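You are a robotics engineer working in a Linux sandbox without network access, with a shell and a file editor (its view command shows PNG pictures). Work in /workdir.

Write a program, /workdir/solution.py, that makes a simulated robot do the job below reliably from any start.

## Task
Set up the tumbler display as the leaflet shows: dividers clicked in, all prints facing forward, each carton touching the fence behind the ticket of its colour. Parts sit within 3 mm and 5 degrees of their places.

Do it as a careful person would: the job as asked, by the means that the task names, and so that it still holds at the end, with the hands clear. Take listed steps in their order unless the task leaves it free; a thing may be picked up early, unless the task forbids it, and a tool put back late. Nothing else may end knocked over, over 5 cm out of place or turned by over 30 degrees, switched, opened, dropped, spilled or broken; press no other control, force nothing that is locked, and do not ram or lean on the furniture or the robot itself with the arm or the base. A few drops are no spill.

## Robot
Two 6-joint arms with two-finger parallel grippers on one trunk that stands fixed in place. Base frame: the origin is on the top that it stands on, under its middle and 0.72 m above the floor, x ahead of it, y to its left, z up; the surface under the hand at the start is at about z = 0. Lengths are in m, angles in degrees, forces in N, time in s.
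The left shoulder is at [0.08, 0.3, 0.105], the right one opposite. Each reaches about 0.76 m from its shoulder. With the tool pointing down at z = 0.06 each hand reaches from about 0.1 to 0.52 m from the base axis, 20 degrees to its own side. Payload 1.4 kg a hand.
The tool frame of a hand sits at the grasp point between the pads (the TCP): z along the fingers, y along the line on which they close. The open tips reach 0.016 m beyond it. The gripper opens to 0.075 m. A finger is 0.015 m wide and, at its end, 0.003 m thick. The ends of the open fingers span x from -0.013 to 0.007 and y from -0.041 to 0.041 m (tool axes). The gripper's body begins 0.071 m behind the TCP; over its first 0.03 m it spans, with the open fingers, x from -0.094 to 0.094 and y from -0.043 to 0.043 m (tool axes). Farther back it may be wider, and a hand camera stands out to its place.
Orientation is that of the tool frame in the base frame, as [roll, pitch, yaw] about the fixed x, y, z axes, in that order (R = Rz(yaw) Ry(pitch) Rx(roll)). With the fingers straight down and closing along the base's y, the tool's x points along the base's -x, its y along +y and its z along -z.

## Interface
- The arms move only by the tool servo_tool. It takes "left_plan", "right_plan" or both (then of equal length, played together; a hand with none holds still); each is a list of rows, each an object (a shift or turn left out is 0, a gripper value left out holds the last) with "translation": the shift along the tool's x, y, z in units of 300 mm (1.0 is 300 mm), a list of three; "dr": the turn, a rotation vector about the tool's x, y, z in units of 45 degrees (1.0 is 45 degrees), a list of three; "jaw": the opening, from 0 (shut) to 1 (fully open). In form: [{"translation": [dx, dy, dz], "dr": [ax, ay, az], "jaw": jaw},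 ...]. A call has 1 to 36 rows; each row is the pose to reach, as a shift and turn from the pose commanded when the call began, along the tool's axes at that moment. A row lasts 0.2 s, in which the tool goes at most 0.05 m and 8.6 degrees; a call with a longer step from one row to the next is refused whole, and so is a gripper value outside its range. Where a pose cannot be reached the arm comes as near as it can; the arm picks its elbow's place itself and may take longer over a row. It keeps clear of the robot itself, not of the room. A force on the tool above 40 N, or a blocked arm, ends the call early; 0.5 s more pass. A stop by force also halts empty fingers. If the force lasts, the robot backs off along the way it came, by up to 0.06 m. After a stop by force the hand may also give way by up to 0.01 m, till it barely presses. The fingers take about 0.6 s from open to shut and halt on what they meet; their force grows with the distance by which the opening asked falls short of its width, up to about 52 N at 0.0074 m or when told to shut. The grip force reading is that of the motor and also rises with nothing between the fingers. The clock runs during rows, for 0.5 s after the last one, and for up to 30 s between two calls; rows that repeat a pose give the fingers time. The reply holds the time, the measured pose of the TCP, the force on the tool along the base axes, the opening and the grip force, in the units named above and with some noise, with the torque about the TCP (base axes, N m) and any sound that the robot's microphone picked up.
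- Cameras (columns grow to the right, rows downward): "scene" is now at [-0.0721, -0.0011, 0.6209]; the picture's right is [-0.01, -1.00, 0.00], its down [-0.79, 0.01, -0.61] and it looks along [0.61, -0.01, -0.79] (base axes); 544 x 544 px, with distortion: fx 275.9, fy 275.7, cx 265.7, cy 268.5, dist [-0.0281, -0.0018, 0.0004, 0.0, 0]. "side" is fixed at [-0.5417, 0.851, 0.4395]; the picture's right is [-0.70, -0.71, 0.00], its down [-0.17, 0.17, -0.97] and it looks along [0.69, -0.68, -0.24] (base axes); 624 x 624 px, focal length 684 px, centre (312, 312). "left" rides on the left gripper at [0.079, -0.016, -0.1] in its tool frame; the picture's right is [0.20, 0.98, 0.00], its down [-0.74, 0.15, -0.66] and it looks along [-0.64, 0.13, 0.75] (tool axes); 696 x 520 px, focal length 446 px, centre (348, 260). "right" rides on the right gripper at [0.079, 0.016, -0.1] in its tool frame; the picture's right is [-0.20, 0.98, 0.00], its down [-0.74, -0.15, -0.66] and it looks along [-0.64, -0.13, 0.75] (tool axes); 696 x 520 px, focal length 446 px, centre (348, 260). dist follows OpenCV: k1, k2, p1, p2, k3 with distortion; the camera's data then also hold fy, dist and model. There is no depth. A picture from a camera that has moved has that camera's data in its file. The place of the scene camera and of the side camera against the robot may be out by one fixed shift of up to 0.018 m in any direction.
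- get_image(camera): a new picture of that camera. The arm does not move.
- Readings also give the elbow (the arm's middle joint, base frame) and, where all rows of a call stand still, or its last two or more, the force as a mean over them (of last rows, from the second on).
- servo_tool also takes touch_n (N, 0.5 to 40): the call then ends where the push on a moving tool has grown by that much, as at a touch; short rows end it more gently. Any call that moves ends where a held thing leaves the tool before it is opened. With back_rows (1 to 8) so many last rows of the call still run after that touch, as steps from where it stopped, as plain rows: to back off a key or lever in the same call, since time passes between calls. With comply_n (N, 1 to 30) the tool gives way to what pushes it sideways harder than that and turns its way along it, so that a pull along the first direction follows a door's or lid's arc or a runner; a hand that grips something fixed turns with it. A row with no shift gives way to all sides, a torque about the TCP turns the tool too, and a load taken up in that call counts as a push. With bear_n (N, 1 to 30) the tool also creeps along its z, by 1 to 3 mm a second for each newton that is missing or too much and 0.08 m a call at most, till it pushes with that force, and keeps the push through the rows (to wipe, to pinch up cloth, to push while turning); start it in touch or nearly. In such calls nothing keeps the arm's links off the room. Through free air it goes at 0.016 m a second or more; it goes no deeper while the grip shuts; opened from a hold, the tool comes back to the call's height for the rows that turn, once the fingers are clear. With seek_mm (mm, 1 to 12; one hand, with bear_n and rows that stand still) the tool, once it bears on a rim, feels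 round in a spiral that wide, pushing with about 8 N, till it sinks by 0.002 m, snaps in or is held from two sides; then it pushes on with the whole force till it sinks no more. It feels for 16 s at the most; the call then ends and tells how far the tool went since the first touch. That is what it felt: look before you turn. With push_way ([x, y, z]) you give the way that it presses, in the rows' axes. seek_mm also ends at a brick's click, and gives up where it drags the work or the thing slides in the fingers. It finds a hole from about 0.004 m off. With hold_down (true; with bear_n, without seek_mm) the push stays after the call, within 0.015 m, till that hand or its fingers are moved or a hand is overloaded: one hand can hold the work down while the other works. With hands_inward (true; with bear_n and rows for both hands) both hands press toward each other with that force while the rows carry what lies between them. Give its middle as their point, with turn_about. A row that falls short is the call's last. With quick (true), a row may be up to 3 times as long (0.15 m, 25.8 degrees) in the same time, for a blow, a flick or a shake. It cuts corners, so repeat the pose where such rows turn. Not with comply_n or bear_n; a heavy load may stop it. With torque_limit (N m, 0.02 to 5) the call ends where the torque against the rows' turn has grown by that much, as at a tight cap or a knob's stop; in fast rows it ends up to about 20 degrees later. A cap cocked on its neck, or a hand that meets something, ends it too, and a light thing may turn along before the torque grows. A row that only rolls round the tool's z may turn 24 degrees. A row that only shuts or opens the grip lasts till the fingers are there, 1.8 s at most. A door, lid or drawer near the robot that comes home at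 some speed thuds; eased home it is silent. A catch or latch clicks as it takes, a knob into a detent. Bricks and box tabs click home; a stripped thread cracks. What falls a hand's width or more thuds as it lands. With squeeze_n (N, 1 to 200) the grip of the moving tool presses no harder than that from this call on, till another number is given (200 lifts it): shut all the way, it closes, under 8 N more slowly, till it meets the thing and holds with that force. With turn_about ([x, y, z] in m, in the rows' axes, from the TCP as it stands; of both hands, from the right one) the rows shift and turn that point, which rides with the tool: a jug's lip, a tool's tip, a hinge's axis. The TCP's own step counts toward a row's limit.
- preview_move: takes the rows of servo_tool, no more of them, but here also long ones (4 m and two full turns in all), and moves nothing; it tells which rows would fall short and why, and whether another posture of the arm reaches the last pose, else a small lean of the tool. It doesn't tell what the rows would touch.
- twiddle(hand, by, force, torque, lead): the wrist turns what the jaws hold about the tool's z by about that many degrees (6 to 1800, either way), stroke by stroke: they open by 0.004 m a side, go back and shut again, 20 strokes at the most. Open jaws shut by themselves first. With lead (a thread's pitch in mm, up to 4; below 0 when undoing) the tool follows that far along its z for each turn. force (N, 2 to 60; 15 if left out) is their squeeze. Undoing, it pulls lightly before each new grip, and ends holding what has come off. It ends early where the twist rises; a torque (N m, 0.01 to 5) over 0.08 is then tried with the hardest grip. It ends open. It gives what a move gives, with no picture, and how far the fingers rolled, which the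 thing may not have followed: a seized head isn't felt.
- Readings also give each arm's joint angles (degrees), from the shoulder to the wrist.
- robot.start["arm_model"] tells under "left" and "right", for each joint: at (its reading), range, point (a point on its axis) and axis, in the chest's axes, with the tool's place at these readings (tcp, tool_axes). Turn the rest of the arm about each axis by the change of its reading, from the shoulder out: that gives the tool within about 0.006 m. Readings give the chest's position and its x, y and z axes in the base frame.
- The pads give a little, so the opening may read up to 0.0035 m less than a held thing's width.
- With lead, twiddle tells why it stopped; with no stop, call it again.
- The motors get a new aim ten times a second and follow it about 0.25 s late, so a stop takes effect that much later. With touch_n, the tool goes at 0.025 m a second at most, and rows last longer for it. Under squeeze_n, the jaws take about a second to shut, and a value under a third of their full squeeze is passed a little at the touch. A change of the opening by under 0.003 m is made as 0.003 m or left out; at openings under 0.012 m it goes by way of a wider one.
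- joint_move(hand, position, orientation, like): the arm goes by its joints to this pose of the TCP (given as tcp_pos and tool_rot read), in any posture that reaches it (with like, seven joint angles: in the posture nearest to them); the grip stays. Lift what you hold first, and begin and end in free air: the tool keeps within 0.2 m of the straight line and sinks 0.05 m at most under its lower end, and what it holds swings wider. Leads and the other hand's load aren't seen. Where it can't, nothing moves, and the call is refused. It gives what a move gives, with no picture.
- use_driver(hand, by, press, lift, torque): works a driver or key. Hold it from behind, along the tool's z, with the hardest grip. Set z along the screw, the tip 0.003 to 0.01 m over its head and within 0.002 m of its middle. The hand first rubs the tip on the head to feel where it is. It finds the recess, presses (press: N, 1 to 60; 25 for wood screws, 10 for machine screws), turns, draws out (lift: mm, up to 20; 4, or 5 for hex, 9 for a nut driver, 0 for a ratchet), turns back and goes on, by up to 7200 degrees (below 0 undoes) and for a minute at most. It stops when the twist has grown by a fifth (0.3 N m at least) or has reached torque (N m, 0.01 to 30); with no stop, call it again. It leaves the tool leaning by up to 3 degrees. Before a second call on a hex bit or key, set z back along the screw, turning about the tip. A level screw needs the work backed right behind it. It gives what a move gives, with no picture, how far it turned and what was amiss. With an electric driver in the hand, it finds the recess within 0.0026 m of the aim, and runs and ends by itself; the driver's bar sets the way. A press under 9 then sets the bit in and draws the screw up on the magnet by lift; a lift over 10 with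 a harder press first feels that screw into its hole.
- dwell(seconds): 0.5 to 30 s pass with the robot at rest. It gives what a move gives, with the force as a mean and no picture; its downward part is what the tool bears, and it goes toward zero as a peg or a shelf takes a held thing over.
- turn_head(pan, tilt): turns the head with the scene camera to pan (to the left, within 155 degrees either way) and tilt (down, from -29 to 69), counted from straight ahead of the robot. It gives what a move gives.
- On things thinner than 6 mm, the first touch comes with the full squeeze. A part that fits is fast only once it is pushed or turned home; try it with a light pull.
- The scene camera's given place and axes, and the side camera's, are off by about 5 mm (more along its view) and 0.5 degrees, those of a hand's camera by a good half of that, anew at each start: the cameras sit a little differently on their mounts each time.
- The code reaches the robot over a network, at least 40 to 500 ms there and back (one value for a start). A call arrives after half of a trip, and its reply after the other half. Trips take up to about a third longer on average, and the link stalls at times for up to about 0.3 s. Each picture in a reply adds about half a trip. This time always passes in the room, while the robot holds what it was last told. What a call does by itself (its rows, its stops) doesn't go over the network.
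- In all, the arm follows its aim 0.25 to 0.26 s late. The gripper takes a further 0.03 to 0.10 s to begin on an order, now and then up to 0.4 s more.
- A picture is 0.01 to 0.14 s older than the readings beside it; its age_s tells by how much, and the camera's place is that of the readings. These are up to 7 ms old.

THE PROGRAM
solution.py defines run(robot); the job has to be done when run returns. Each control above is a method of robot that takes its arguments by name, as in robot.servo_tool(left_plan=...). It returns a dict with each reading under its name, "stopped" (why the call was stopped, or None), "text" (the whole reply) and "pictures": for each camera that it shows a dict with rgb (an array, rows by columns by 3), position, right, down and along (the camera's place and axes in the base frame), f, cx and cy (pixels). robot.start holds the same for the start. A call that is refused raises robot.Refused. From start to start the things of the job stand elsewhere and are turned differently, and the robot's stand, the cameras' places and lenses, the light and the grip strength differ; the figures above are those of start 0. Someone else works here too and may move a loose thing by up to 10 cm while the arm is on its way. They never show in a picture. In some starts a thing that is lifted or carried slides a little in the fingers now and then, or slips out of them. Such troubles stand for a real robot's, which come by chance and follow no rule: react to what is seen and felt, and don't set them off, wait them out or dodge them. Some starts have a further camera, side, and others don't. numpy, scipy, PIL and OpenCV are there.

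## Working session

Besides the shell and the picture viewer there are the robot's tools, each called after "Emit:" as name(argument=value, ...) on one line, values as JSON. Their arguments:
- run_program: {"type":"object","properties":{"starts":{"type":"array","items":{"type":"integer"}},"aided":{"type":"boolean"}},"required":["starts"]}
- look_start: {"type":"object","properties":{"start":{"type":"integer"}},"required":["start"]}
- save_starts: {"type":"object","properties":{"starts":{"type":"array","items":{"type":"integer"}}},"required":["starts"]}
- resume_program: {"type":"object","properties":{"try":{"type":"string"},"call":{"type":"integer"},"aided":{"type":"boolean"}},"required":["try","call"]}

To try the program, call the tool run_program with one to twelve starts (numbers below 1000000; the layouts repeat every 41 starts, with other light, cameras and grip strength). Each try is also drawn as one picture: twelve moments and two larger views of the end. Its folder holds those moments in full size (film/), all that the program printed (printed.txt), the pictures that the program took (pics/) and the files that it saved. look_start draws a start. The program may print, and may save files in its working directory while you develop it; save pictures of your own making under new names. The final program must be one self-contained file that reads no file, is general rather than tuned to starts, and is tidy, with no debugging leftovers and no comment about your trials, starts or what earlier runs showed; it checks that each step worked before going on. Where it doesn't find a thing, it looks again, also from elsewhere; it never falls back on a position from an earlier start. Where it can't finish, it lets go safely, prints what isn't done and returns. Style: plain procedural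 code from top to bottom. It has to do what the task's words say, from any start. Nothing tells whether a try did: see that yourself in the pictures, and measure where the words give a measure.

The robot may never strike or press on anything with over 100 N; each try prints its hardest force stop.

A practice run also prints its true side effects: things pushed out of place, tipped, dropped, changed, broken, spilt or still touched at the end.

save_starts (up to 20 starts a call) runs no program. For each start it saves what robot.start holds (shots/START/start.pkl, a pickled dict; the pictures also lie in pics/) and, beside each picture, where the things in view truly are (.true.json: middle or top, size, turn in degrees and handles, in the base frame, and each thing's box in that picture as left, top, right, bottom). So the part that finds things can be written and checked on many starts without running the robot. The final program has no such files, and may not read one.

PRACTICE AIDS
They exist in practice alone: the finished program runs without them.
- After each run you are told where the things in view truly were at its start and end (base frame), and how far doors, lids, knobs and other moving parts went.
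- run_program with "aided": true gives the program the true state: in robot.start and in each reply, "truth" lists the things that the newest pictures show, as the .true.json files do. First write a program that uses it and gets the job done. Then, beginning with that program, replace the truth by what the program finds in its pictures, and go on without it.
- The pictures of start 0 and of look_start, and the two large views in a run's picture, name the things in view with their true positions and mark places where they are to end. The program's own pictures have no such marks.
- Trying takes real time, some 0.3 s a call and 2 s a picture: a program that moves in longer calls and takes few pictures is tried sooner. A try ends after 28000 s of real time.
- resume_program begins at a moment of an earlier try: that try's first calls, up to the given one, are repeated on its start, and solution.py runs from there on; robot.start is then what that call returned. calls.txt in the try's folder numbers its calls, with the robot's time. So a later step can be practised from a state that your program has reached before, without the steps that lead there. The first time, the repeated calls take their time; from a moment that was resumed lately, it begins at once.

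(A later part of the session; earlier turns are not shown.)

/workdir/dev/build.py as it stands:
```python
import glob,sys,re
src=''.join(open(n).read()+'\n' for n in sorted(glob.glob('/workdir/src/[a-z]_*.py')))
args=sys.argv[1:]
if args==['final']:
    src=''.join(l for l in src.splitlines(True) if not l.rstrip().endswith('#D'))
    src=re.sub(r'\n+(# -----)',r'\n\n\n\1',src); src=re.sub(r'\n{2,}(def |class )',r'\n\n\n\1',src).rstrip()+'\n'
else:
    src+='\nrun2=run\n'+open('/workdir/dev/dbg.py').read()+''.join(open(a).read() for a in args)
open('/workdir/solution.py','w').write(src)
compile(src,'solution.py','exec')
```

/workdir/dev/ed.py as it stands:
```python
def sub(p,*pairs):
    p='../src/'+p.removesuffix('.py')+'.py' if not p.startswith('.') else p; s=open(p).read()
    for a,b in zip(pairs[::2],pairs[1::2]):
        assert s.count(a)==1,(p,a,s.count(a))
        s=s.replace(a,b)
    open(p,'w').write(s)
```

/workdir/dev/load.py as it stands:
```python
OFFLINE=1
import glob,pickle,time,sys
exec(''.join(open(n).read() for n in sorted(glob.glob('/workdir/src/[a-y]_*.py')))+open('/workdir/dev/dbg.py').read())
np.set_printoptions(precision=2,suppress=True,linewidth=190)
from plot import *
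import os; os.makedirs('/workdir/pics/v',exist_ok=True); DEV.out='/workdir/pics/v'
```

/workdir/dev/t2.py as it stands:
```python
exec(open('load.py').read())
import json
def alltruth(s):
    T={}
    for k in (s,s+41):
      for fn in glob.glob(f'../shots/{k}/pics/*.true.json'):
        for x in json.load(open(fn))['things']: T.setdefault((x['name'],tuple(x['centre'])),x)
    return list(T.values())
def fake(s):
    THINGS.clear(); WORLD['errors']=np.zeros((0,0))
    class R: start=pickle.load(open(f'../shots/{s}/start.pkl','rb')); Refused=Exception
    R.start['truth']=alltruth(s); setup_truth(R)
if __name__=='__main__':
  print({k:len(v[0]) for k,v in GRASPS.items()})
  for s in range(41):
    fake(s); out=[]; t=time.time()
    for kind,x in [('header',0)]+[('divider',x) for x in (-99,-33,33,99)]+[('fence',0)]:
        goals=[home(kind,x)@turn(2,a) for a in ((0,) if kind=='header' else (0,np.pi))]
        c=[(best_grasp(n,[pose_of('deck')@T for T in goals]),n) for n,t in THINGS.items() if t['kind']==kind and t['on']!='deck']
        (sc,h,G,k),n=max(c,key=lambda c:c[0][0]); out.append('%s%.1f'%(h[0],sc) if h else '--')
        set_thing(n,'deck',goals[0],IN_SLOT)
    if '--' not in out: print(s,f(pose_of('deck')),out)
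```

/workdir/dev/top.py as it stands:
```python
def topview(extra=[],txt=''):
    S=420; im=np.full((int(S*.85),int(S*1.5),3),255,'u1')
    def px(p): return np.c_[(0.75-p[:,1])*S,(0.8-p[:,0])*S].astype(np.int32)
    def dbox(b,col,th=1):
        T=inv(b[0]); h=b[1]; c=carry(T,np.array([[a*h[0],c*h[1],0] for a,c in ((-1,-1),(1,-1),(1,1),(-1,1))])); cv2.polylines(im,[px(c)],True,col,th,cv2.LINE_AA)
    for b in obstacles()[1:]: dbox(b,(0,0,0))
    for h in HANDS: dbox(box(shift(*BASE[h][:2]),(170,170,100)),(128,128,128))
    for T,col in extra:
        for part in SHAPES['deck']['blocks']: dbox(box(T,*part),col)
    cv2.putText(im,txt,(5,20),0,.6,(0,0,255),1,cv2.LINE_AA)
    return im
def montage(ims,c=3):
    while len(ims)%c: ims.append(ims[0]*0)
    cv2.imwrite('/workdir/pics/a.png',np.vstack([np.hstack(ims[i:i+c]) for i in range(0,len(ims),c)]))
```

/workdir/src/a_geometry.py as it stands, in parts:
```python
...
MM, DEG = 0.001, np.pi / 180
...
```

```bash
cd /workdir; cat src/j_deck.py src/l_survey.py; cat dev/t3.py dev/all3.sh
```

```text
# ---------------------------------------------------------------- turning the deck to where the arms can work on it


def deck_ease(decks, steps, boxes=None):
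    """For each of the steps to come and each pose of the deck: how easy the hardest step up to that one would be.
    With boxes (and one pose) the arms' room is checked too."""
    built = [box(np.eye(4), *part) for part in SHAPES['deck']['blocks']]
    built += [box(homes(kind, x)[0], SIZE[kind]) for kind, x in STEPS if (kind, x) not in steps]
    least = np.ones((len(steps) + 1, len(decks)))
    for k, (kind, x) in enumerate(steps):
        how, alive = HANDLING[kind], np.flatnonzero(least[k] > 0)
        best = np.zeros(len(alive))
        display = [(to_box @ inv(decks[0]), half) for to_box, half in built if boxes]
        gone = [name for step in steps[:k] if step[0] != kind for name in parts_for(*step)]
        takes = np.sort([[ease(hand, taking(kind, pose_of(name)), how['opening'], obstacles(name, *gone, *on_deck()) + display)
                          for hand in HANDS] for name in parts_for(kind, x)], 0)[-1 - sum(s[0] == kind == 'divider' for s in steps[:k])]
        if kind == 'carton' or set(parts_for(kind, x)) & set(on_deck()):
            takes[:] = max(0.3, takes.max())
        for hand, take in zip(HANDS, takes) if len(alive) else ():
            body = hand_balls(hand, how['loose'])[FINGERS:]
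            for home in homes(kind, x):
                tools = setting(kind, home)
                limit = np.minimum(take, gap(carry(tools, body[:, :3]), body[:, 3], built).min(0) / 0.015)
                limit = np.minimum(limit, 1.2 - 0.7 * GRASPS[kind][1])
                for some in np.array_split(np.flatnonzero(limit > 0), 8):
                    poses = decks[alive, None] @ tools[:, None, some]
                    eases = ease(hand, poses, how['loose'], boxes and boxes + display, boxes and PRESS.get(kind))
                    best = np.maximum(best, np.minimum(eases, limit[some]).max(1, initial=0))
        least[k + 1] = 0
        least[k + 1, alive] = np.minimum(least[k, alive], best)
        built.append(box(homes(kind, x)[0], SIZE[kind]))
    return least[1:]


def worth_of(eases):
    """How good a pose of the deck is: from 0 to 1, by how many steps in a row are easy there."""
    eases = np.sqrt(np.minimum(2 * eases, 1))
    return (eases[0] + eases.mean(0) + eases[-1]) / 3


def on_deck():
    return ['deck'] + riders_of('deck')


def deck_steps(A, B):
    """How far poses of the deck are from each other, in steps of 20 mm or 10 degrees."""
    D = inv(A) @ B
    return np.hypot(norm(D[..., :2, 3], axis=-1) / 0.02, np.arctan2(D[..., 1, 0], D[..., 0, 0]) / (10 * DEG))


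def deck_way(steps, now):
    """Poses that lead the deck, past all that stands round it, to a place that is worth clearly more for these
    steps than now; and that place's worth."""
    here, boxes = pose_of('deck'), obstacles(*on_deck())
    x, y, yaw = np.mgrid[-10:11, -10:11, -18:19]
    decks = place(here[0, 3] + x * 0.02, here[1, 3] + y * 0.02, yaw_of(here) + yaw * 10 * DEG)
    rim = shape(ring(0, 0, *SIZE['deck'][:2], 10), [], 15)['points']
    room = gap(carry(decks, rim), 0, boxes[1:] + [box(shift(*BASE[hand][:2]), (100, 210, 100)) for hand in HANDS])
    free = (room > min(0.008, room[10, 10, 18] - 0.003)) & (np.abs(decks[..., 0, 3] - 0.31) < max(0.13, abs(here[0, 3] - 0.31) + 0.01))
    toll = np.where(free, 100 * np.maximum(0, 0.03 - room), np.inf)
    for T in WORLD['stuck']:
        toll += 8 * (deck_steps(decks, T) < 1.2)
    strides = norm(np.mgrid[-1:2, -1:2, -1:2], axis=0)
    cost = np.where(x * x + y * y + yaw * yaw, np.inf, 0)
    for _ in range(40):
        cost = np.minimum(cost, grey_erosion(cost, structure=-strides, mode='constant', cval=np.inf) + toll)
    cells = np.argwhere(np.isfinite(cost) & (room > 0.015) & ((x + y + yaw) % 3 == 0))
    worth = worth_of(deck_ease(decks[tuple(cells.T)], steps))
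    bonus = 3 * np.minimum(room - 0.04, 0)[tuple(cells.T)] - 0.004 * cost[tuple(cells.T)]
    best, cost = (now + 0.03 if now > 0.1 else -1, [], now), np.pad(cost, 1, constant_values=np.inf)
    for _ in range(30 if len(cells) else 0):
        k = np.where(worth > 0, worth + bonus, -np.inf).argmax()
        if worth[k] <= 0 or worth[k] + bonus[k] < best[0] + 0.03:
            break
        exact, way, cell = worth_of(deck_ease(decks[tuple(cells[k])][None], steps, boxes))[0], [], cells[k]
        while cost[tuple(cell + 1)] > 0:
            way.insert(0, decks[tuple(cell)])
            around = cost[tuple(slice(i, i + 3) for i in cell)] + np.where(strides, strides, np.inf)
            cell = cell + np.unravel_index(around.argmin(), around.shape) - 1
        if exact > now + 0.03 and exact + bonus[k] > best[0]:
            grips = grips_for(way)
            exact *= grips < 5
            if exact and exact + bonus[k] - 0.02 * grips > best[0]:
                best = exact + bonus[k] - 0.02 * grips, way, exact
                DEV.say('   candidate', f(way[-1]), g([worth[k], exact, bonus[k], grips], 2))  #D
        near = np.abs(cells - cells[k]).max(1) <= 2
        worth[near] = np.minimum(worth[near], exact + 0.1)
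        worth[k] = 0
    return best[1:]


def deck_grasp(way):
    """The hand, the handle (the deck's ridge, or the header once that is in it) and the grasp that bring the deck
    farthest along these poses, and over how many of them."""
    handle = 'header' if THINGS['header']['on'] == 'deck' else 'deck'
    here, grasps, best = pose_of('deck'), inv(pose_of('deck')) @ pose_of(handle) @ GRASPS[handle][0], (0, None, None, 0)
    lead = np.clip(wrap(yaw_of(way[-1]) - yaw_of(here)), -25 * DEG, 25 * DEG)
    tools = np.array(way)[:, None] @ grasps
    ahead = shift(*tools[..., :3, 3].T).swapaxes(0, 1)
    ahead = ahead @ turn(2, lead) @ inv(ahead) @ tools
    for hand in HANDS:
        start = ease(hand, taking(handle, pose_of(handle))[:2], HANDLING[handle]['opening'], obstacles(handle))
        along = np.minimum.accumulate(np.minimum(start, ease(hand, np.stack([tools, ahead]), 0.02, obstacles(*on_deck()))))
        score = np.sqrt(np.clip(along, 0, 0.5)).sum(0) * (1 - 0.3 * GRASPS[handle][1] - 2 * grasps[:, 2, 3])
        if score.max() > best[0]:
            best = (score.max(), hand, score.argmax(), (along[:, score.argmax()] > 0).sum())
    return best[1], handle, best[2], best[3]


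def grips_for(way):
    """How many grips it takes to bring the deck along these poses; 5 stands for too many."""
    here, grips = THINGS['deck']['at'], 0
    while way and grips < 5:
        count = deck_grasp(way)[3]
        THINGS['deck']['at'], way, grips = way[count - 1], way[count:], grips + 1 if count else 5
    THINGS['deck']['at'] = here
    return grips


def drag_deck(way):
    """Slides the deck along these poses, as far as one grip allows. The grip gives, so the hand has to lead;
    it bears down on the header to keep that in its slot. Gives the poses that are left."""
    hand, handle, chosen, count = deck_grasp(way)
    if not count:
        return []
    DEV.say('DRAG', hand, handle, f(GRASPS[handle][0][chosen]), count, 'of', len(way), f(pose_of('deck')), f(way[-1]))  #D
    park(other(hand))
    close_on(hand, handle, chosen, (RIDGE[0] if handle == 'deck' else SIZE[handle])[1] * MM)
    start = pose_of('deck')
    aim, grasp, spent = pose_of(hand), inv(start) @ pose_of(hand), 0
    for _ in range(count + 6):
        here, before = pose_of('deck'), pose_of(hand)
        sizes = deck_steps(here, np.array(way[:count]))
        k = min(sizes.argmin() + (2 if sizes.min() < 1 else 1), count - 1)
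        miss = twist(inv(here) @ way[k]) * (1, 1, 0, 0, 0, 1) * min(0.9, 2 / sizes[k])
        lag = twist(inv(here @ grasp) @ here @ nudge(miss) @ inv(here) @ aim)
        excess = max(1, norm(lag[:3]) / 0.09, norm(lag[3:]) / (60 * DEG))
        goal, spent = here @ grasp @ nudge(lag / excess), spent + (excess > 1)
        if sizes[-1] < 0.4 or spent > 2 or slack(ik(hand, goal)) < 0:
            break
        down = [push((0, 0, -5 * (handle == 'header')), shift(*pose_of(hand)[:3, 3]))] * 2
        stop = glide(hand, [aim, goal], 0.008 if norm(lag[:3]) < 0.04 else 0.004, down)
        aim, moved = pose_of(hand) if stop else goal, twist(inv(here) @ pose_of(hand) @ inv(before) @ here)
        displace('deck', moved * (0.8, 0.8, 0, 0, 0, 0.7), (10, 10, 0, 0, 0, 6))
        found = look(['scene', hand], 'deck')
        DEV.say('  drag', k, f(inv(way[k]) @ pose_of('deck')), 'lag', f(lag), 'grip', f(inv(pose_of('deck') @ grasp) @ pose_of(hand)), ARMS[hand]['width'], ARMS[hand]['force'])  #D
        if stop or not found or not EMPTY < ARMS[hand]['width'] < 0.03:
            break
    if ARMS[hand]['width'] > EMPTY:
        glide(hand, [aim, pose_of('deck') @ grasp], 0.008, np.zeros((2, 6)))
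    let_go(hand, HANDLING[handle]['opening'])
    doubt('deck', (5, 5, 0, 0, 0, 3))
    look(['scene', hand], 'deck')
    sizes = deck_steps(pose_of('deck'), np.array(way))
    if deck_steps(start, pose_of('deck')) < 0.4:
        WORLD['stuck'].append(way[k])
        return []
    return way[sizes.argmin() + (sizes.min() < 0.8):]


def arrange(steps):
    """Brings the deck to where the next steps are easy; cartons that hem it in are set aside first."""
    aside = []
    for attempt in range(7):
        eases = deck_ease(pose_of('deck')[None], steps, obstacles(*on_deck()))
        now = worth_of(eases)[0]
        DEV.say('  deck ease', g(eases, 2), now)  #D
        if now > 0.8 or (eases[0, 0] > 0.25 and (steps != STEPS or attempt > 1)):
            return
        way, worth = deck_way(steps, now)
        if worth < 0.45 and make_room('deck', 0.3, aside):
            continue
        if not way:
            return
        for _ in range(5):
            way = drag_deck(way)
            if len(way) < 2 or worth_of(deck_ease(pose_of('deck')[None], steps, obstacles(*on_deck())))[0] > worth - 0.05:
                break

# ---------------------------------------------------------------- looking round

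CARTONS = [colour + ' carton' for colour in LANES]
# What stands on the table, with its height.
STANDING = {'header rack': 0.2, 'leaflet stand': 0.27, 'deck': 0.04, 'divider rack': 0.07,
            **dict.fromkeys(CARTONS, 0.13), 'ticket rack': 0.05}


def begin(robot):
    """Sets up what is known of the robot itself."""
    WORLD['robot'] = robot
    for hand in HANDS:
        ARMS[hand] = dict(bias=np.zeros(6), slot=new_slot(), lead=np.zeros(6), trim=np.zeros(6), heard='', away=None,
                          K=make_view(robot.start['pictures'][hand])['K'])
        WORLD['errors'][ARMS[hand]['slot'], ARMS[hand]['slot']] = np.diag(JOINT_ERRORS ** 2)
        set_thing(hand + ' camera', hand, camera_mount(hand), (3, 3, 3, 0.3, 0.3, 0.3))
        set_thing(hand + ' fingers', hand, np.eye(4), [0] * 6, shape=finger_shape(hand, OPENING))
    set_thing('mast', None, np.eye(4), (9, 9, 9, 0, 0, 0))
    set_thing('head', 'mast', make_view(robot.start['pictures']['scene'])['T'], [0] * 6)
    set_thing('scene camera', 'head', np.eye(4), (3, 3, 5, 0.5, 0.5, 0.5))
    read(robot.start)
    for arm in ARMS.values():
        arm['aim'] = arm['seen'] = arm['q']


def way_up(hand):
    """A way to the parking place that needs no knowledge of the room: the fingertips rise straight up first."""
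    start = pose_of(hand)
    heights, tilts = np.meshgrid(np.linspace(0, 0.24 - start[2, 3], 30), np.arange(60) * DEG, indexing='ij')
    q = ik(hand, shift(z=heights) @ start @ turn(1, -tilts))
    way = q[np.arange(30), (np.minimum(slack(q), 3) - tilts).argmax(1)]
    way = np.vstack([true_angles(hand), way[slack(way) > 0]])
    return np.vstack([way, np.linspace(way[-1], PARKED[hand], 60)[1:]])


def calibrate(hand):
    """Finds where a hand's camera sits from how it sees the fingers."""
    view = take_view(hand)
    locate({**view, 'free': view['bare']}, hand + ' fingers')


def missing():
    return [name for name in STANDING if name not in THINGS or THINGS[name].get('lost') and THINGS[name]['on'] is None]


def find(view, name):
    """Looks for a thing anywhere on the table, or round where it was; a rack comes with its parts."""
    known, kind = name in THINGS, 'carton' if name in CARTONS else name
    T = search(view, name, pose_of(name)[:2, 3], 0.25) if known else search(view, name)
    DEV.say('  find', name, g([x[0] for x in DEV.found[:3]], 2), T is not None and f(T))  #D
    if T is None:
        return
    set_thing(name, None, T, (50, 50, 0.1, 0.02, 0.02, 10), kind=kind, shape=SHAPES[kind])
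    if name in CARTONS:
        THINGS[name].update(colour=name.split()[0], votes=np.zeros(4))
    for part, at in {} if known else RACKS.get(name, {}).items():
        set_thing(part, name, at, IN_SLOT, kind=part.split()[0], shape=SHAPES[part.split()[0]])
        if 'ticket' in part:
            THINGS[part].update(votes=np.zeros(4), paints=np.zeros(3))
    THINGS[name]['lost'] = not locate(view, name, False)
    for part in [name] + riders_of(name):
        if 'votes' in THINGS[part]:
            read_print(view, part)


def nearer_first(point):
    return sorted(HANDS, key=lambda hand: norm(point[:2] - BASE[hand][:2]))


def survey():
    """Finds what is missing: with the head, which turns if need be, and where that can't see, with a free hand."""
    robot, (pan, tilt) = WORLD['robot'], WORLD['robot'].start['head pan, tilt']
    for swing in (0, 30, -30):
        if missing():
            if swing:
                robot.turn_head(pan=pan + swing, tilt=tilt)
            view = take_view('scene')
            for name in missing():
                find(view, name)
            if swing:
                robot.turn_head(pan=pan, tilt=tilt)
    table, view = spots(range(75, 600, 25), range(-650, 651, 25), [20]), None
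    table = table[np.min([norm(table - BASE[hand], axis=1) for hand in HANDS], 0) < 0.55]
    table = table[gap(table[:, None], 0, obstacles(*missing())[1:]) > 0]
    need = np.where(gap(table[:, None], 0, boxes_of(set(missing()) & set(THINGS))) < 0.1, 8.0, 1.0)
    for _ in range(12):
        if set(missing()) <= {'leaflet stand'}:
            break
        need[visible(view or take_view('scene'), table)] *= 0.25
        around = norm(table[:, None] - table, axis=2) < 0.08
        k = (around @ need).argmax()
        need[around[k]] *= 0.4
        set_thing('spot', None, shift(*table[k, :2]), [0] * 6, shape=SHAPES['spot'])
        WORLD['unknown'] = [box(shift(0.65), (1000, 2000, max(STANDING[name] for name in missing()) / MM))]
        for hand in nearer_first(table[k]):
            if not riders_of(hand) and watch(hand, 'spot'):
                view = take_view(hand)
                for name in sorted(set(STANDING) & set(THINGS), key=lambda name: name in missing()):
                    if THINGS[name]['on'] is None and locate(view, name):
                        THINGS[name]['lost'] = False
                for name in missing():
                    find(view, name)
                park(hand)
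                break
        WORLD['unknown'] = []
    if 'leaflet stand' in THINGS:
        THINGS['leaflet stand']['lost'] = False
    for name in set(missing()) - {'leaflet stand'}:
        raise Trouble(f'the {name} is nowhere to be seen')


def inspect(name, hands, facing=ANYHOW):
    """Takes a close look at a thing with the first of these hands that can. Tells whether it was seen."""
    for hand in hands:
        if not riders_of(hand):
            park(other(hand))
            base = THINGS[name]['on']
            if watch(hand, name, *[base] * bool(base), facing=facing):
                parts = [part for part in riders_of(base or name) if 'votes' in THINGS[part] and part != name]
                return name in look([hand], *[base] * bool(base), name, *parts)
    return False


def get_to_know():
    """Looks closely at all things of the job, for their exact places, their colours and their fronts."""
    survey()
    for hand in HANDS:
        inspect('deck', [hand])
    for name in ('divider rack', 'header rack', 'ticket rack'):
        hands = nearer_first(pose_of(name)[:3, 3])
        if not inspect(name, hands, FACE_ON if name == 'ticket rack' else ANYHOW):
            inspect(name, hands[::-1])
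    tickets = list(RACKS['ticket rack'])
    for name in tickets * 2:
        if THINGS[name]['votes'].max() < 0.25 or THINGS[name]['paints'].max() < 0.5:
            inspect(name, nearer_first(pose_of(name)[:3, 3]), FACE_ON)
    usual = np.sign(sum(THINGS[name]['votes'] for name in tickets))
    for name, colour in zip(tickets, linear_sum_assignment([-THINGS[name]['paints'] for name in tickets])[1]):
        THINGS[name].update(colour=list(LANES)[colour], votes=THINGS[name]['votes'] + 0.2 * usual)
        face_front(name)
        DEV.say('  ticket', name, THINGS[name]['colour'], g(THINGS[name]['paints']), g(THINGS[name]['votes'], 2))  #D
exec(open('t2.py').read().split("if __name__")[0]); exec(open('top.py').read())
def say(*a):
    if a[0]=='PLAN': out.append('%s%.1f'%(a[4][0],a[3]))
    if 'V' in os.environ: print(*a)
DEV.say=say
def drag_deck(way):
    h,handle,ch,n=deck_grasp(way)
    if not n: return []
    out.append('[%s%s %d/%d %s]'%(h[0],handle[0],n,len(way),g(twist(way[n-1])[[0,1,5]]/(MM,MM,DEG),0)[1:-1])); THINGS['deck']['at']=way[n-1]; return way[n:]
def move_carton(name,spot): THINGS[name]['at']=spot; out.append('t')
def take(h,n,ch): set_thing(n,h,inv(GRASPS[THINGS[n]['kind']][0][ch]),IN_HAND,retries=0); ARMS[h]['away']=GRASPS[THINGS[n]['kind']][2][ch]
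park=check_table=lambda *a:0
def set_in(h,n,base,goal,depth): set_thing('place',base,goal,[0]*6); set_thing(n,base,goal,IN_SLOT)
def free_places(name):
    places = place(RANDOM.uniform(0.15, 0.48, 3000), RANDOM.uniform(-0.6, 0.6, 3000), RANDOM.uniform(-np.pi, np.pi, 3000))
    return places[gap(carry(places, spots([0], [0], (10, 120))), 0.04, obstacles(name)[1:]) > 0.035][:250]
def start(s):
    global out
    fake(s); DEV.log=[]; out=[]
    for h in HANDS: ARMS[h]['q']=PARKED[h]
if __name__=='__main__':
  for s in map(int,sys.argv[1:]) if sys.argv[1:] else range(41):
    start(s); t=time.time()
    try:
      for i in range(len(STEPS)):
        do_step(STEPS[i:])
        if i in (8,11):
            tools=pose_of('deck')@homes('fence',0)[0]@NUDGES['fence'][0]
            out.append('F%.1f'%max(ease(h,np.stack([tools,shift(z=.03)@tools]),0,obstacles('fence')).max() for h in HANDS))
    except Trouble as e: out.append('TROUBLE '+str(e))
    print(s,' '.join(out),'%.0fs'%(time.time()-t),flush=True)
(timeout 570 python3 t3.py $(seq 0 2 40) > /tmp/a.txt 2>&1 & timeout 570 python3 t3.py $(seq 1 2 40) > /tmp/b.txt 2>&1; wait); sort -n /tmp/a.txt /tmp/b.txt | sed 's/0\././g; s/ [lr]\.[6-9]//g; s/ [lr]1.0//g'
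```

```bash
cd /workdir/dev; export PYTHONPATH=/workdir/dev; cp -r ../src /workdir/src_bak11; python3 - <<'E'
from ed import sub
sub('g_grasps', "for z in (70, 100, 130, 160)", "for z in (65, 80, 100, 130, 160)",
 """from 0 (just) to 1; below 0 it can't. In the second, where the hand stands back, the tool may lean.\"\"\"""",
 """from 0 (just) to 1; below 0 it can't. In the later ones, where the hand stands back or lifts, the tool may lean.\"\"\"""",
 """    q[1, ..., 3] -= np.clip(q[1, ..., 3] - 75 * DEG, 0, 8 * DEG)
""", """    q[1, ..., 3] -= np.clip(q[1, ..., 3] - 75 * DEG, 0, 8 * DEG)
    q[2:, ..., 3] -= np.clip(q[2:, ..., 3] - 83 * DEG, 0, 4 * DEG)
""")
E
python3 build.py; time python3 t3.py 5 6 16
```

```text
Traceback (most recent call last):
  File "/workdir/dev/t3.py", line 1, in <module>
    exec(open('t2.py').read().split("if __name__")[0]); exec(open('top.py').read())
    ~~~~^^^^^^^^^^^^^^^^^^^^^^^^^^^^^^^^^^^^^^^^^^^^^^
  File "<string>", line 1, in <module>
  File "<string>", line 3, in <module>
  File "<string>", line 5, in <module>
ModuleNotFoundError: No module named 'cv2'

real	0m0.080s
user	0m0.075s
sys	0m0.004s
```

```bash
cd /workdir; cat src/a_geometry.py src/b_shapes.py
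```

```text
import re
from contextlib import suppress
from functools import partial

import cv2
import numpy as np
from numpy.linalg import inv, norm
from scipy.ndimage import grey_erosion
from scipy.optimize import linear_sum_assignment
from scipy.spatial.transform import Rotation

MM, DEG = 0.001, np.pi / 180
RANDOM = np.random.default_rng(1)

# ---------------------------------------------------------------- poses


def turn(axis, angle):
    """The pose (or poses) turned about the x, y or z axis."""
    angle = np.asarray(angle, float)
    T = np.zeros(angle.shape + (4, 4))
    i, j = (axis + 1) % 3, (axis + 2) % 3
    T[..., axis, axis] = T[..., 3, 3] = 1
    T[..., i, i] = T[..., j, j] = np.cos(angle)
    T[..., j, i] = np.sin(angle)
    T[..., i, j] = -np.sin(angle)
    return T


def shift(x=0.0, y=0.0, z=0.0):
    p = np.stack(np.broadcast_arrays(x, y, z), -1)
    T = np.zeros(p.shape[:-1] + (4, 4)) + np.eye(4)
    T[..., :3, 3] = p
    return T


def place(x, y, yaw, z=0.0):
    return shift(x, y, z) @ turn(2, yaw)


def pose(R, p):
    T = np.eye(4)
    T[:3, :3], T[:3, 3] = Rotation.from_matrix(R).as_matrix(), p
    return T


def nudge(v):
    """The pose for a shift v[:3] and a rotation vector v[3:]."""
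    T = shift(*v[:3])
    T[:3, :3] = Rotation.from_rotvec(v[3:]).as_matrix()
    return T


def twist(T):
    """The shift and the rotation vector of a pose."""
    return np.r_[T[:3, 3], Rotation.from_matrix(T[:3, :3]).as_rotvec()]


def carry(T, points):
    return points @ np.swapaxes(T[..., :3, :3], -1, -2) + T[..., None, :3, 3]


def yaw_of(T):
    return np.arctan2(T[..., 1, 0], T[..., 0, 0])


def wrap(angle):
    return (angle + np.pi) % (2 * np.pi) - np.pi


# ---------------------------------------------------------------- the arms

HANDS = ('left', 'right')
SIDE = {'left': -1, 'right': 1}
BASE = {'left': np.array([0.06, 0.3, 0.105]), 'right': np.array([0.06, -0.3, 0.105])}
SHOULDER, UPPER, FORE, WRIST, BEND = 0.02, 0.264, 0.25224, 0.0745, 0.24005
TOOL = np.array([0.044, 0.0, 0.1657])
LOW = np.array([-148, -88, 22, -88, -80, -118]) * DEG
HIGH = np.array([148, 118, 175, 88, 80, 118]) * DEG
OPENING = 0.075


def joint_frames(hand, q):
    """The frame after each of the six joints, and then the tool."""
    q = np.moveaxis(np.asarray(q, float), -1, 0)
    frames = [shift(*BASE[hand]) @ turn(2, q[0])]
    frames.append(frames[-1] @ shift(SHOULDER) @ turn(1, q[1]))
    frames.append(frames[-1] @ shift(z=UPPER) @ turn(1, q[2] - BEND))
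    frames.append(frames[-1] @ shift(z=FORE) @ turn(1, q[3] + BEND))
    frames.append(frames[-1] @ shift(z=WRIST) @ turn(0, q[4]))
    frames.append(frames[-1] @ turn(2, q[5]))
    return frames + [frames[-1] @ shift(*TOOL)]


def fk(hand, q):
    return joint_frames(hand, q)[6]


def ik(hand, T):
    """Joint angles for tool poses. A pose out of reach gives an elbow beyond its limit."""
    R = T[..., :3, :3]
    w = T[..., :3, 3] - R @ TOOL - BASE[hand]
    pan = np.arctan2(w[..., 1], w[..., 0])
    M = turn(2, -pan)[..., :3, :3] @ R
    pitch = np.arctan2(M[..., 0, 2], M[..., 2, 2]) % (2 * np.pi)
    r = np.hypot(w[..., 0], w[..., 1]) - SHOULDER - WRIST * np.sin(pitch)
    z = w[..., 2] - WRIST * np.cos(pitch)
    elbow = np.arccos(np.clip((r * r + z * z - UPPER ** 2 - FORE ** 2) / (2 * UPPER * FORE), -1, 1))
    lift = np.arctan2(r, z) - np.arctan2(FORE * np.sin(elbow), UPPER + FORE * np.cos(elbow))
    return np.stack([pan, lift, elbow + BEND, pitch - lift - elbow - BEND,
                     -np.arcsin(np.clip(M[..., 1, 2], -1, 1)), np.arctan2(M[..., 1, 0], M[..., 1, 1])], -1)


def jacobian(hand, q):
    """Shift and turn of the tool, along the base axes, for a turn of each joint."""
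    frames = joint_frames(hand, q)
    axes = np.stack([F[..., :3, k] for F, k in zip(frames, (2, 1, 1, 1, 0, 2))], -2)
    levers = frames[6][..., None, :3, 3] - np.stack([F[..., :3, 3] for F in frames[:6]], -2)
    return np.swapaxes(np.concatenate([np.cross(axes, levers), axes], -1), -1, -2)


def angles_near(hand, T, q):
    """The joint angles for the tool pose T that lie next to q."""
    weight = np.repeat([1, 0.1], 3)
    for _ in range(2):
        now = fk(hand, q)
        miss = np.r_[T[:3, 3] - now[:3, 3], twist(T @ inv(now))[3:]] * weight
        J = jacobian(hand, q) * weight[:, None]
        q = q + np.linalg.solve(J.T @ J + 1e-5 * np.eye(6), J.T @ miss)
    return q


def slack(q):
    """Degrees that are left to the nearest joint limit."""
    return np.minimum(q - LOW, HIGH - q).min(-1) / DEG


def camera_mount(hand):
    s = SIDE[hand]
    R = [[-0.2029 * s, -0.7386, -0.6429], [0.9792, -0.153 * s, -0.1332 * s], [0, -0.6565, 0.7543]]
    return pose(R, (0.0787, 0.01625 * s, -0.1))


# Balls (x, y, z, radius in mm) that cover the links, by the frame that they ride in.
LINK_BALLS = {1: [(0, 0, 70, 48), (0, 0, 130, 48), (0, 0, 190, 48), (0, 0, 264, 62)],
              2: [(-40, 0, 50, 50), (-32, 0, 105, 40), (-22, 0, 155, 40), (-11, 0, 205, 40), (0, 0, 252, 48)],
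              3: [(-50, 0, 74, 38), (-72, 0, 74, 36), (-45, 0, 30, 30)]}
FINGER_BALLS = [(1, 0, 11, 5), (1, 1, 0, 6), (-8, 1, 0, 5), (0, 2, -15, 8), (-16, 2, -15, 8), (-27, 1, -16, 5),
                (-3, 6, -32, 11), (-27, 6, -32, 11), (-40, 2, -31, 6), (-6, 11, -52, 14), (-30, 11, -52, 14), (-48, 11, -55, 14)]
FINGERS = 2 * len(FINGER_BALLS)


def hand_balls(hand, width):
    s = SIDE[hand]
    balls = [(x, k * (y + width / 2 / MM), z, r) for x, y, z, r in FINGER_BALLS for k in (-1, 1)]
    balls += [(x, y, -81, 21) for x in (-11, -44, -77) for y in (-28, 0, 28)]
    balls += [(-85, y, -80, 12) for y in (-35, -12, 12, 35)] + [(-44, 0, z, 32) for z in (-115, -145, -175, -195)]
    balls += [(88, 18 * s, -113, 21), (58, 14 * s, -117, 12), (34, 10 * s, -119, 12), (8, 6 * s, -120, 12)]
    return np.array(balls) * MM


def arm_balls(hand, q, at_tool):
    """Centres and radii of the balls of a whole arm, with the given ones at its tool."""
    frames = joint_frames(hand, q)
    parts = [(frames[k], np.array(b) * MM) for k, b in LINK_BALLS.items()] + [(frames[6], at_tool)]
    return np.concatenate([carry(T, b[:, :3]) for T, b in parts], -2), np.concatenate([b[:, 3] for _, b in parts])


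def box(T, size, at=(0, 0, 0)):
    """A box of a size in mm that stands on the point `at` (mm) of the frame T."""
    half = np.array(size) * MM / 2
    return inv(T @ shift(*np.array(at) * MM) @ shift(z=half[2])), half


def gap(centres, radii, boxes):
    """The least distance between each set of balls and the boxes."""
    points = np.ascontiguousarray(centres.reshape(-1, 3).T, np.float32)
    least = np.ones(points.shape[1], np.float32)
    for to_box, half in boxes:
        to_box = to_box.astype(np.float32)
        d = np.abs(to_box[:3, :3] @ points + to_box[:3, 3:]) - half[:, None].astype(np.float32)
        out = np.maximum(d, 0)
        least = np.minimum(least, np.sqrt((out * out).sum(0)) + np.minimum(d.max(0), 0))
    return (least.reshape(centres.shape[:-1]) - radii).min(-1)

# ---------------------------------------------------------------- shapes of the things
# In mm, in a frame at the middle of a thing's foot: x along it, z up, its front toward -y.

SIZE = {'deck': (250, 172, 18), 'header': (210, 4, 190), 'divider': (108, 4, 56), 'fence': (210, 3, 36),
        'ticket': (48, 3, 38), 'carton': (56, 56, 125)}
RIDGE = ((224, 12, 38), (0, 72, 0))
# Slots in the deck: middle, length along x and y, and height of the rim.
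DECK_SLOTS = ([(0, 72, 211.4, 5.2, 38), (0, -52, 211.6, 4.2, 18)]
              + [(x, 8, 5.2, 81.2, 18) for x in (-99, -33, 33, 99)] + [(x, -75, 49.3, 4.2, 18) for x in (-66, 0, 66)])


def ring(x, y, length, width, z):
    corners = [(x + a * length / 2, y + b * width / 2, z) for a, b in ((-1, -1), (1, -1), (1, 1), (-1, 1))]
    return [(corners[i - 1], corners[i]) for i in range(4)]


def box_edges(size, at=(0, 0, 0)):
    low, high = ring(at[0], at[1], *size[:2], at[2]), ring(at[0], at[1], *size[:2], at[2] + size[2])
    return low + high + [(a[0], b[0]) for a, b in zip(low, high)]


def shape(edges, blocks, step=4, darks=()):
    """Points along the edges with their directions, and the solid blocks.
    A dark edge has a dark hollow to its left, seen from above."""
    points, ways, dark = [], [], []
    for k, (a, b) in enumerate(np.array(list(edges) + list(darks), float)):
        n = max(1, int(norm(b - a) / step))
        points += [a + (b - a) * (i + 0.5) / n for i in range(n)]
        ways += [(b - a) / norm(b - a)] * n
        dark += [k >= len(edges)] * n
    return {'points': np.array(points) * MM, 'ways': np.array(ways), 'dark': np.array(dark), 'blocks': blocks}


def plate(size, radius=0, tab=None):
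    """An upright plate with round upper corners, which may stand on a tab (length, height)."""
    length, thick, height = size
    foot, low = tab or (length, 0)
    half = [(0, 0), (foot / 2, 0), (foot / 2, low), (length / 2, low)]
    half += [(length / 2 - radius * (1 - np.cos(a)), height - radius * (1 - np.sin(a))) for a in np.arange(4) * 30 * DEG]
    half.append((0, height))
    lines = [(a, b) for a, b in zip(half, half[1:]) if a != b]
    edges = [((k * a[0], y, a[1]), (k * b[0], y, b[1])) for a, b in lines for k in (-1, 1) for y in (-thick / 2, thick / 2)]
    corners = {half[1], half[3], half[-2]} - ({half[-2]} if radius else set())
    edges += [((k * x, -thick / 2, z), (k * x, thick / 2, z)) for x, z in corners for k in (-1, 1)]
    blocks = [((min(foot, length - 2 * radius), thick, height), (0, 0, 0)),
              ((length, thick, height - low - radius), (0, 0, low))]
    return shape(edges, blocks[:2 if radius else 1], 2 + length / 100)


def joined(parts):
    """One shape for several, each at its pose."""
    return {'points': np.vstack([carry(T, part['points']) for part, T in parts]),
            'ways': np.vstack([part['ways'] @ T[:3, :3].T for part, T in parts]),
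            'dark': np.concatenate([part['dark'] for part, _ in parts])}


def block(size, at=(0, 0, 0)):
    return shape(box_edges(size, at), [(size, at)], 3)


SHAPES = {
    'deck': shape(box_edges(SIZE['deck']) + box_edges((224, 12, 20), (0, 72, 18)) + [((-125, -64, 18), (125, -64, 18))],
                  [(SIZE['deck'], (0, 0, 0)), RIDGE], 5, sum((ring(*slot) for slot in DECK_SLOTS), [])),
    'header': plate(SIZE['header']),
    'divider': plate(SIZE['divider'], 11.5, (80, 10)),
    'fence': plate(SIZE['fence'], 5),
    'ticket': plate(SIZE['ticket']),
    'carton': block(SIZE['carton']),
    'header rack': block((227, 71, 21), (0, -22.5, 0)),
    'divider rack': block((100, 150, 15.5)),
    'ticket rack': block((192, 26, 15)),
    'leaflet stand': shape([((-210, 0, 0), (210, 0, 0))], []),
    'leaflet': block((420, 3, 306)),
    'spot': shape(ring(0, 0, 200, 200, 20) + ring(0, 0, 70, 70, 20), []),
}

# Room to stay out of: the brackets at the racks' ends, and what may stand behind the header's rack and the leaflet.
KEEP_OUT = {'header rack': [((271, 24, 11), (0, -22.5, 0)), ((700, 400, 150), (-100, 320, 0))],
            'divider rack': [((24, 194, 11), (0, 0, 0))], 'ticket rack': [((236, 22, 11), (0, 0, 0))],
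            'leaflet': [((420, 250, 306), (0, 125, 0))]}
LEAFLET_LEAN = turn(0, -30 * DEG)
# The parts that stand in each rack, with the places of their slots.
RACKS = {'header rack': {'header': shift(z=0.005), 'fence': shift(0, -0.046, 0.005)},
         'divider rack': {f'divider {k + 1}': shift(0, 0.04 * k - 0.06, 0.006) for k in range(4)},
         'ticket rack': {f'ticket {k + 1}': shift(0.062 * (k - 1), 0, 0.005) for k in range(3)},
         'leaflet stand': {'leaflet': LEAFLET_LEAN}}
```

```bash
echo $PYTHONPATH; cd /workdir/dev; time python3 t3.py 5 6 16
```

```text
5 [ld 17/17 387 81 -149] l0.3 l0.9 l0.9 l0.8 l0.8 l0.8 t l0.9 t r0.8 t r0.9 F1.0 r0.4 r0.6 r0.7 F1.0 6s
6 [rd 4/4 300 -102 -99] r0.9 l0.9 l0.9 l0.8 [rh 12/12 300 -162 141] l0.6 l0.7 r0.7 r0.4 r0.3 F1.0 r0.4 [lh 8/10 280 -122 61] r0.6 l-inf TROUBLE no hand can bring the ticket 1 to its place 8s
16 [ld 7/7 304 -94 -92] r0.7 l0.9 l0.9 l0.8 l0.4 l0.7 r0.6 t r0.9 r0.5 F1.0 [lh 7/7 244 -114 -22] r0.4 r0.9 l-inf TROUBLE no hand can bring the ticket 1 to its place 9s
real	0m23.883s
user	0m32.499s
sys	0m0.510s
```

```bash
cd /workdir/dev; cat an44.py; cat t2.py | head -40; python3 an44.py 2>&1 | tail -40
```

```text
exec(open('t3.py').read().split("if __name__=='__main__':\n  for")[0])
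start(16); h='right'
for n in CARTONS+['ticket 2','ticket 3']: del THINGS[n]
print(f(pose_of('ticket 1')))
S=[(x,z,a,fc) for x in (-24,-20,-16,0,16,20,24) for z in (34,) for a in range(-90,91,10) for fc in (0,1)]
P=np.array([shift(x*MM,0,z*MM)@turn(1,a*DEG)@turn(2,fc*np.pi)@turn(1,np.pi) for x,z,a,fc in S])
T=pose_of('ticket 1')@P; TT=np.stack([T,shift(z=.012)@T]); q=ik(h,TT); sl=slack(q)
b=hand_balls(h,.008)
c,r=arm_balls(h,q,b); tool=c[...,-len(b):,:]; foot=tool-BASE[h]; foot[...,2]=np.maximum(foot[...,2],0); d=norm(foot,axis=-1)-b[:,3]
fr=joint_frames(h,q); up=carry(inv(fr[1]),tool); up[...,2]-=np.clip(up[...,2],0,UPPER); u=(norm(up,axis=-1)-b[:,3]).min(-1)
w=((fr[4][...,:3,3]-BASE[h])*fr[0][...,:3,0]).sum(-1)
room=gap(c,r,obstacles('ticket 1'))
sc=np.where(sl.min(0)>0,np.minimum(d.min(-1).min(0),u.min(0)+.012),-9)
for k in np.argsort(-sc)[:16]: print(S[k],'slack',g(sl[:,k],0),'base fing %.0f body %.0f'%(d[0,k,:FINGERS].min()/MM,d[0,k,FINGERS:].min()/MM),'upper %.0f wrist %.0f'%(u[0,k]/MM,w[0,k]/MM),'room',g(room[:,k]/MM,0),g(q[0,k]/DEG,0))
exec(open('load.py').read())
import json
def alltruth(s):
    T={}
    for k in (s,s+41):
      for fn in glob.glob(f'../shots/{k}/pics/*.true.json'):
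        for x in json.load(open(fn))['things']: T.setdefault((x['name'],tuple(x['centre'])),x)
    return list(T.values())
def fake(s):
    THINGS.clear(); WORLD['errors']=np.zeros((0,0))
    class R: start=pickle.load(open(f'../shots/{s}/start.pkl','rb')); Refused=Exception
    R.start['truth']=alltruth(s); setup_truth(R)
if __name__=='__main__':
  print({k:len(v[0]) for k,v in GRASPS.items()})
  for s in range(41):
    fake(s); out=[]; t=time.time()
    for kind,x in [('header',0)]+[('divider',x) for x in (-99,-33,33,99)]+[('fence',0)]:
        goals=[home(kind,x)@turn(2,a) for a in ((0,) if kind=='header' else (0,np.pi))]
        c=[(best_grasp(n,[pose_of('deck')@T for T in goals]),n) for n,t in THINGS.items() if t['kind']==kind and t['on']!='deck']
        (sc,h,G,k),n=max(c,key=lambda c:c[0][0]); out.append('%s%.1f'%(h[0],sc) if h else '--')
        set_thing(n,'deck',goals[0],IN_SLOT)
    if '--' not in out: print(s,f(pose_of('deck')),out)
[120.0 -318.0 5.0 | 0.0 0.0 -90.0]
(24, 34, 30, 0) slack [18 14] base fing 61 body 76 upper 52 wrist 174 room [10 22] [-70 -4 142 70 -10 18]
(24, 34, 40, 0) slack [16 13] base fing 61 body 86 upper 50 wrist 192 room [11 23] [-72 7 139 72 -12 14]
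(24, 34, 50, 0) slack [14 11] base fing 60 body 95 upper 49 wrist 206 room [-4 8] [-73 18 136 74 -13 11]
(24, 34, 60, 0) slack [11 8] base fing 59 body 101 upper 49 wrist 216 room [-23 -11] [-74 29 133 77 -14 8]
(20, 34, 30, 0) slack [18 14] base fing 59 body 73 upper 52 wrist 170 room [10 22] [-69 -5 143 70 -10 18]
(24, 34, 70, 0) slack [8 6] base fing 59 body 105 upper 48 wrist 221 room [-49 -37] [-74 39 130 80 -15 6]
(20, 34, 40, 0) slack [16 13] base fing 59 body 83 upper 50 wrist 188 room [11 23] [-71 6 140 72 -12 14]
(20, 34, 50, 0) slack [14 11] base fing 58 body 91 upper 48 wrist 202 room [-4 8] [-73 17 137 74 -13 11]
(24, 34, 80, 0) slack [5 3] base fing 59 body 107 upper 48 wrist 221 room [-82 -70] [-74 49 127 83 -15 3]
(20, 34, 60, 0) slack [11 9] base fing 58 body 97 upper 47 wrist 212 room [-23 -11] [-74 28 134 77 -14 8]
(24, 34, 20, 0) slack [19 15] base fing 62 body 65 upper 46 wrist 152 room [9 21] [-67 -16 145 69 -8 22]
(16, 34, 30, 0) slack [18 14] base fing 57 body 69 upper 49 wrist 166 room [10 22] [-69 -6 144 70 -10 19]
(20, 34, 70, 0) slack [9 6] base fing 57 body 101 upper 47 wrist 217 room [-49 -37] [-74 39 131 79 -15 6]
(16, 34, 40, 0) slack [16 13] base fing 57 body 79 upper 49 wrist 184 room [11 23] [-71 6 141 72 -12 15]
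(20, 34, 80, 0) slack [5 3] base fing 57 body 103 upper 47 wrist 217 room [-82 -70] [-74 49 128 83 -16 3]
(16, 34, 50, 0) slack [14 11] base fing 56 body 87 upper 47 wrist 199 room [-4 8] [-72 17 138 74 -13 12]
```

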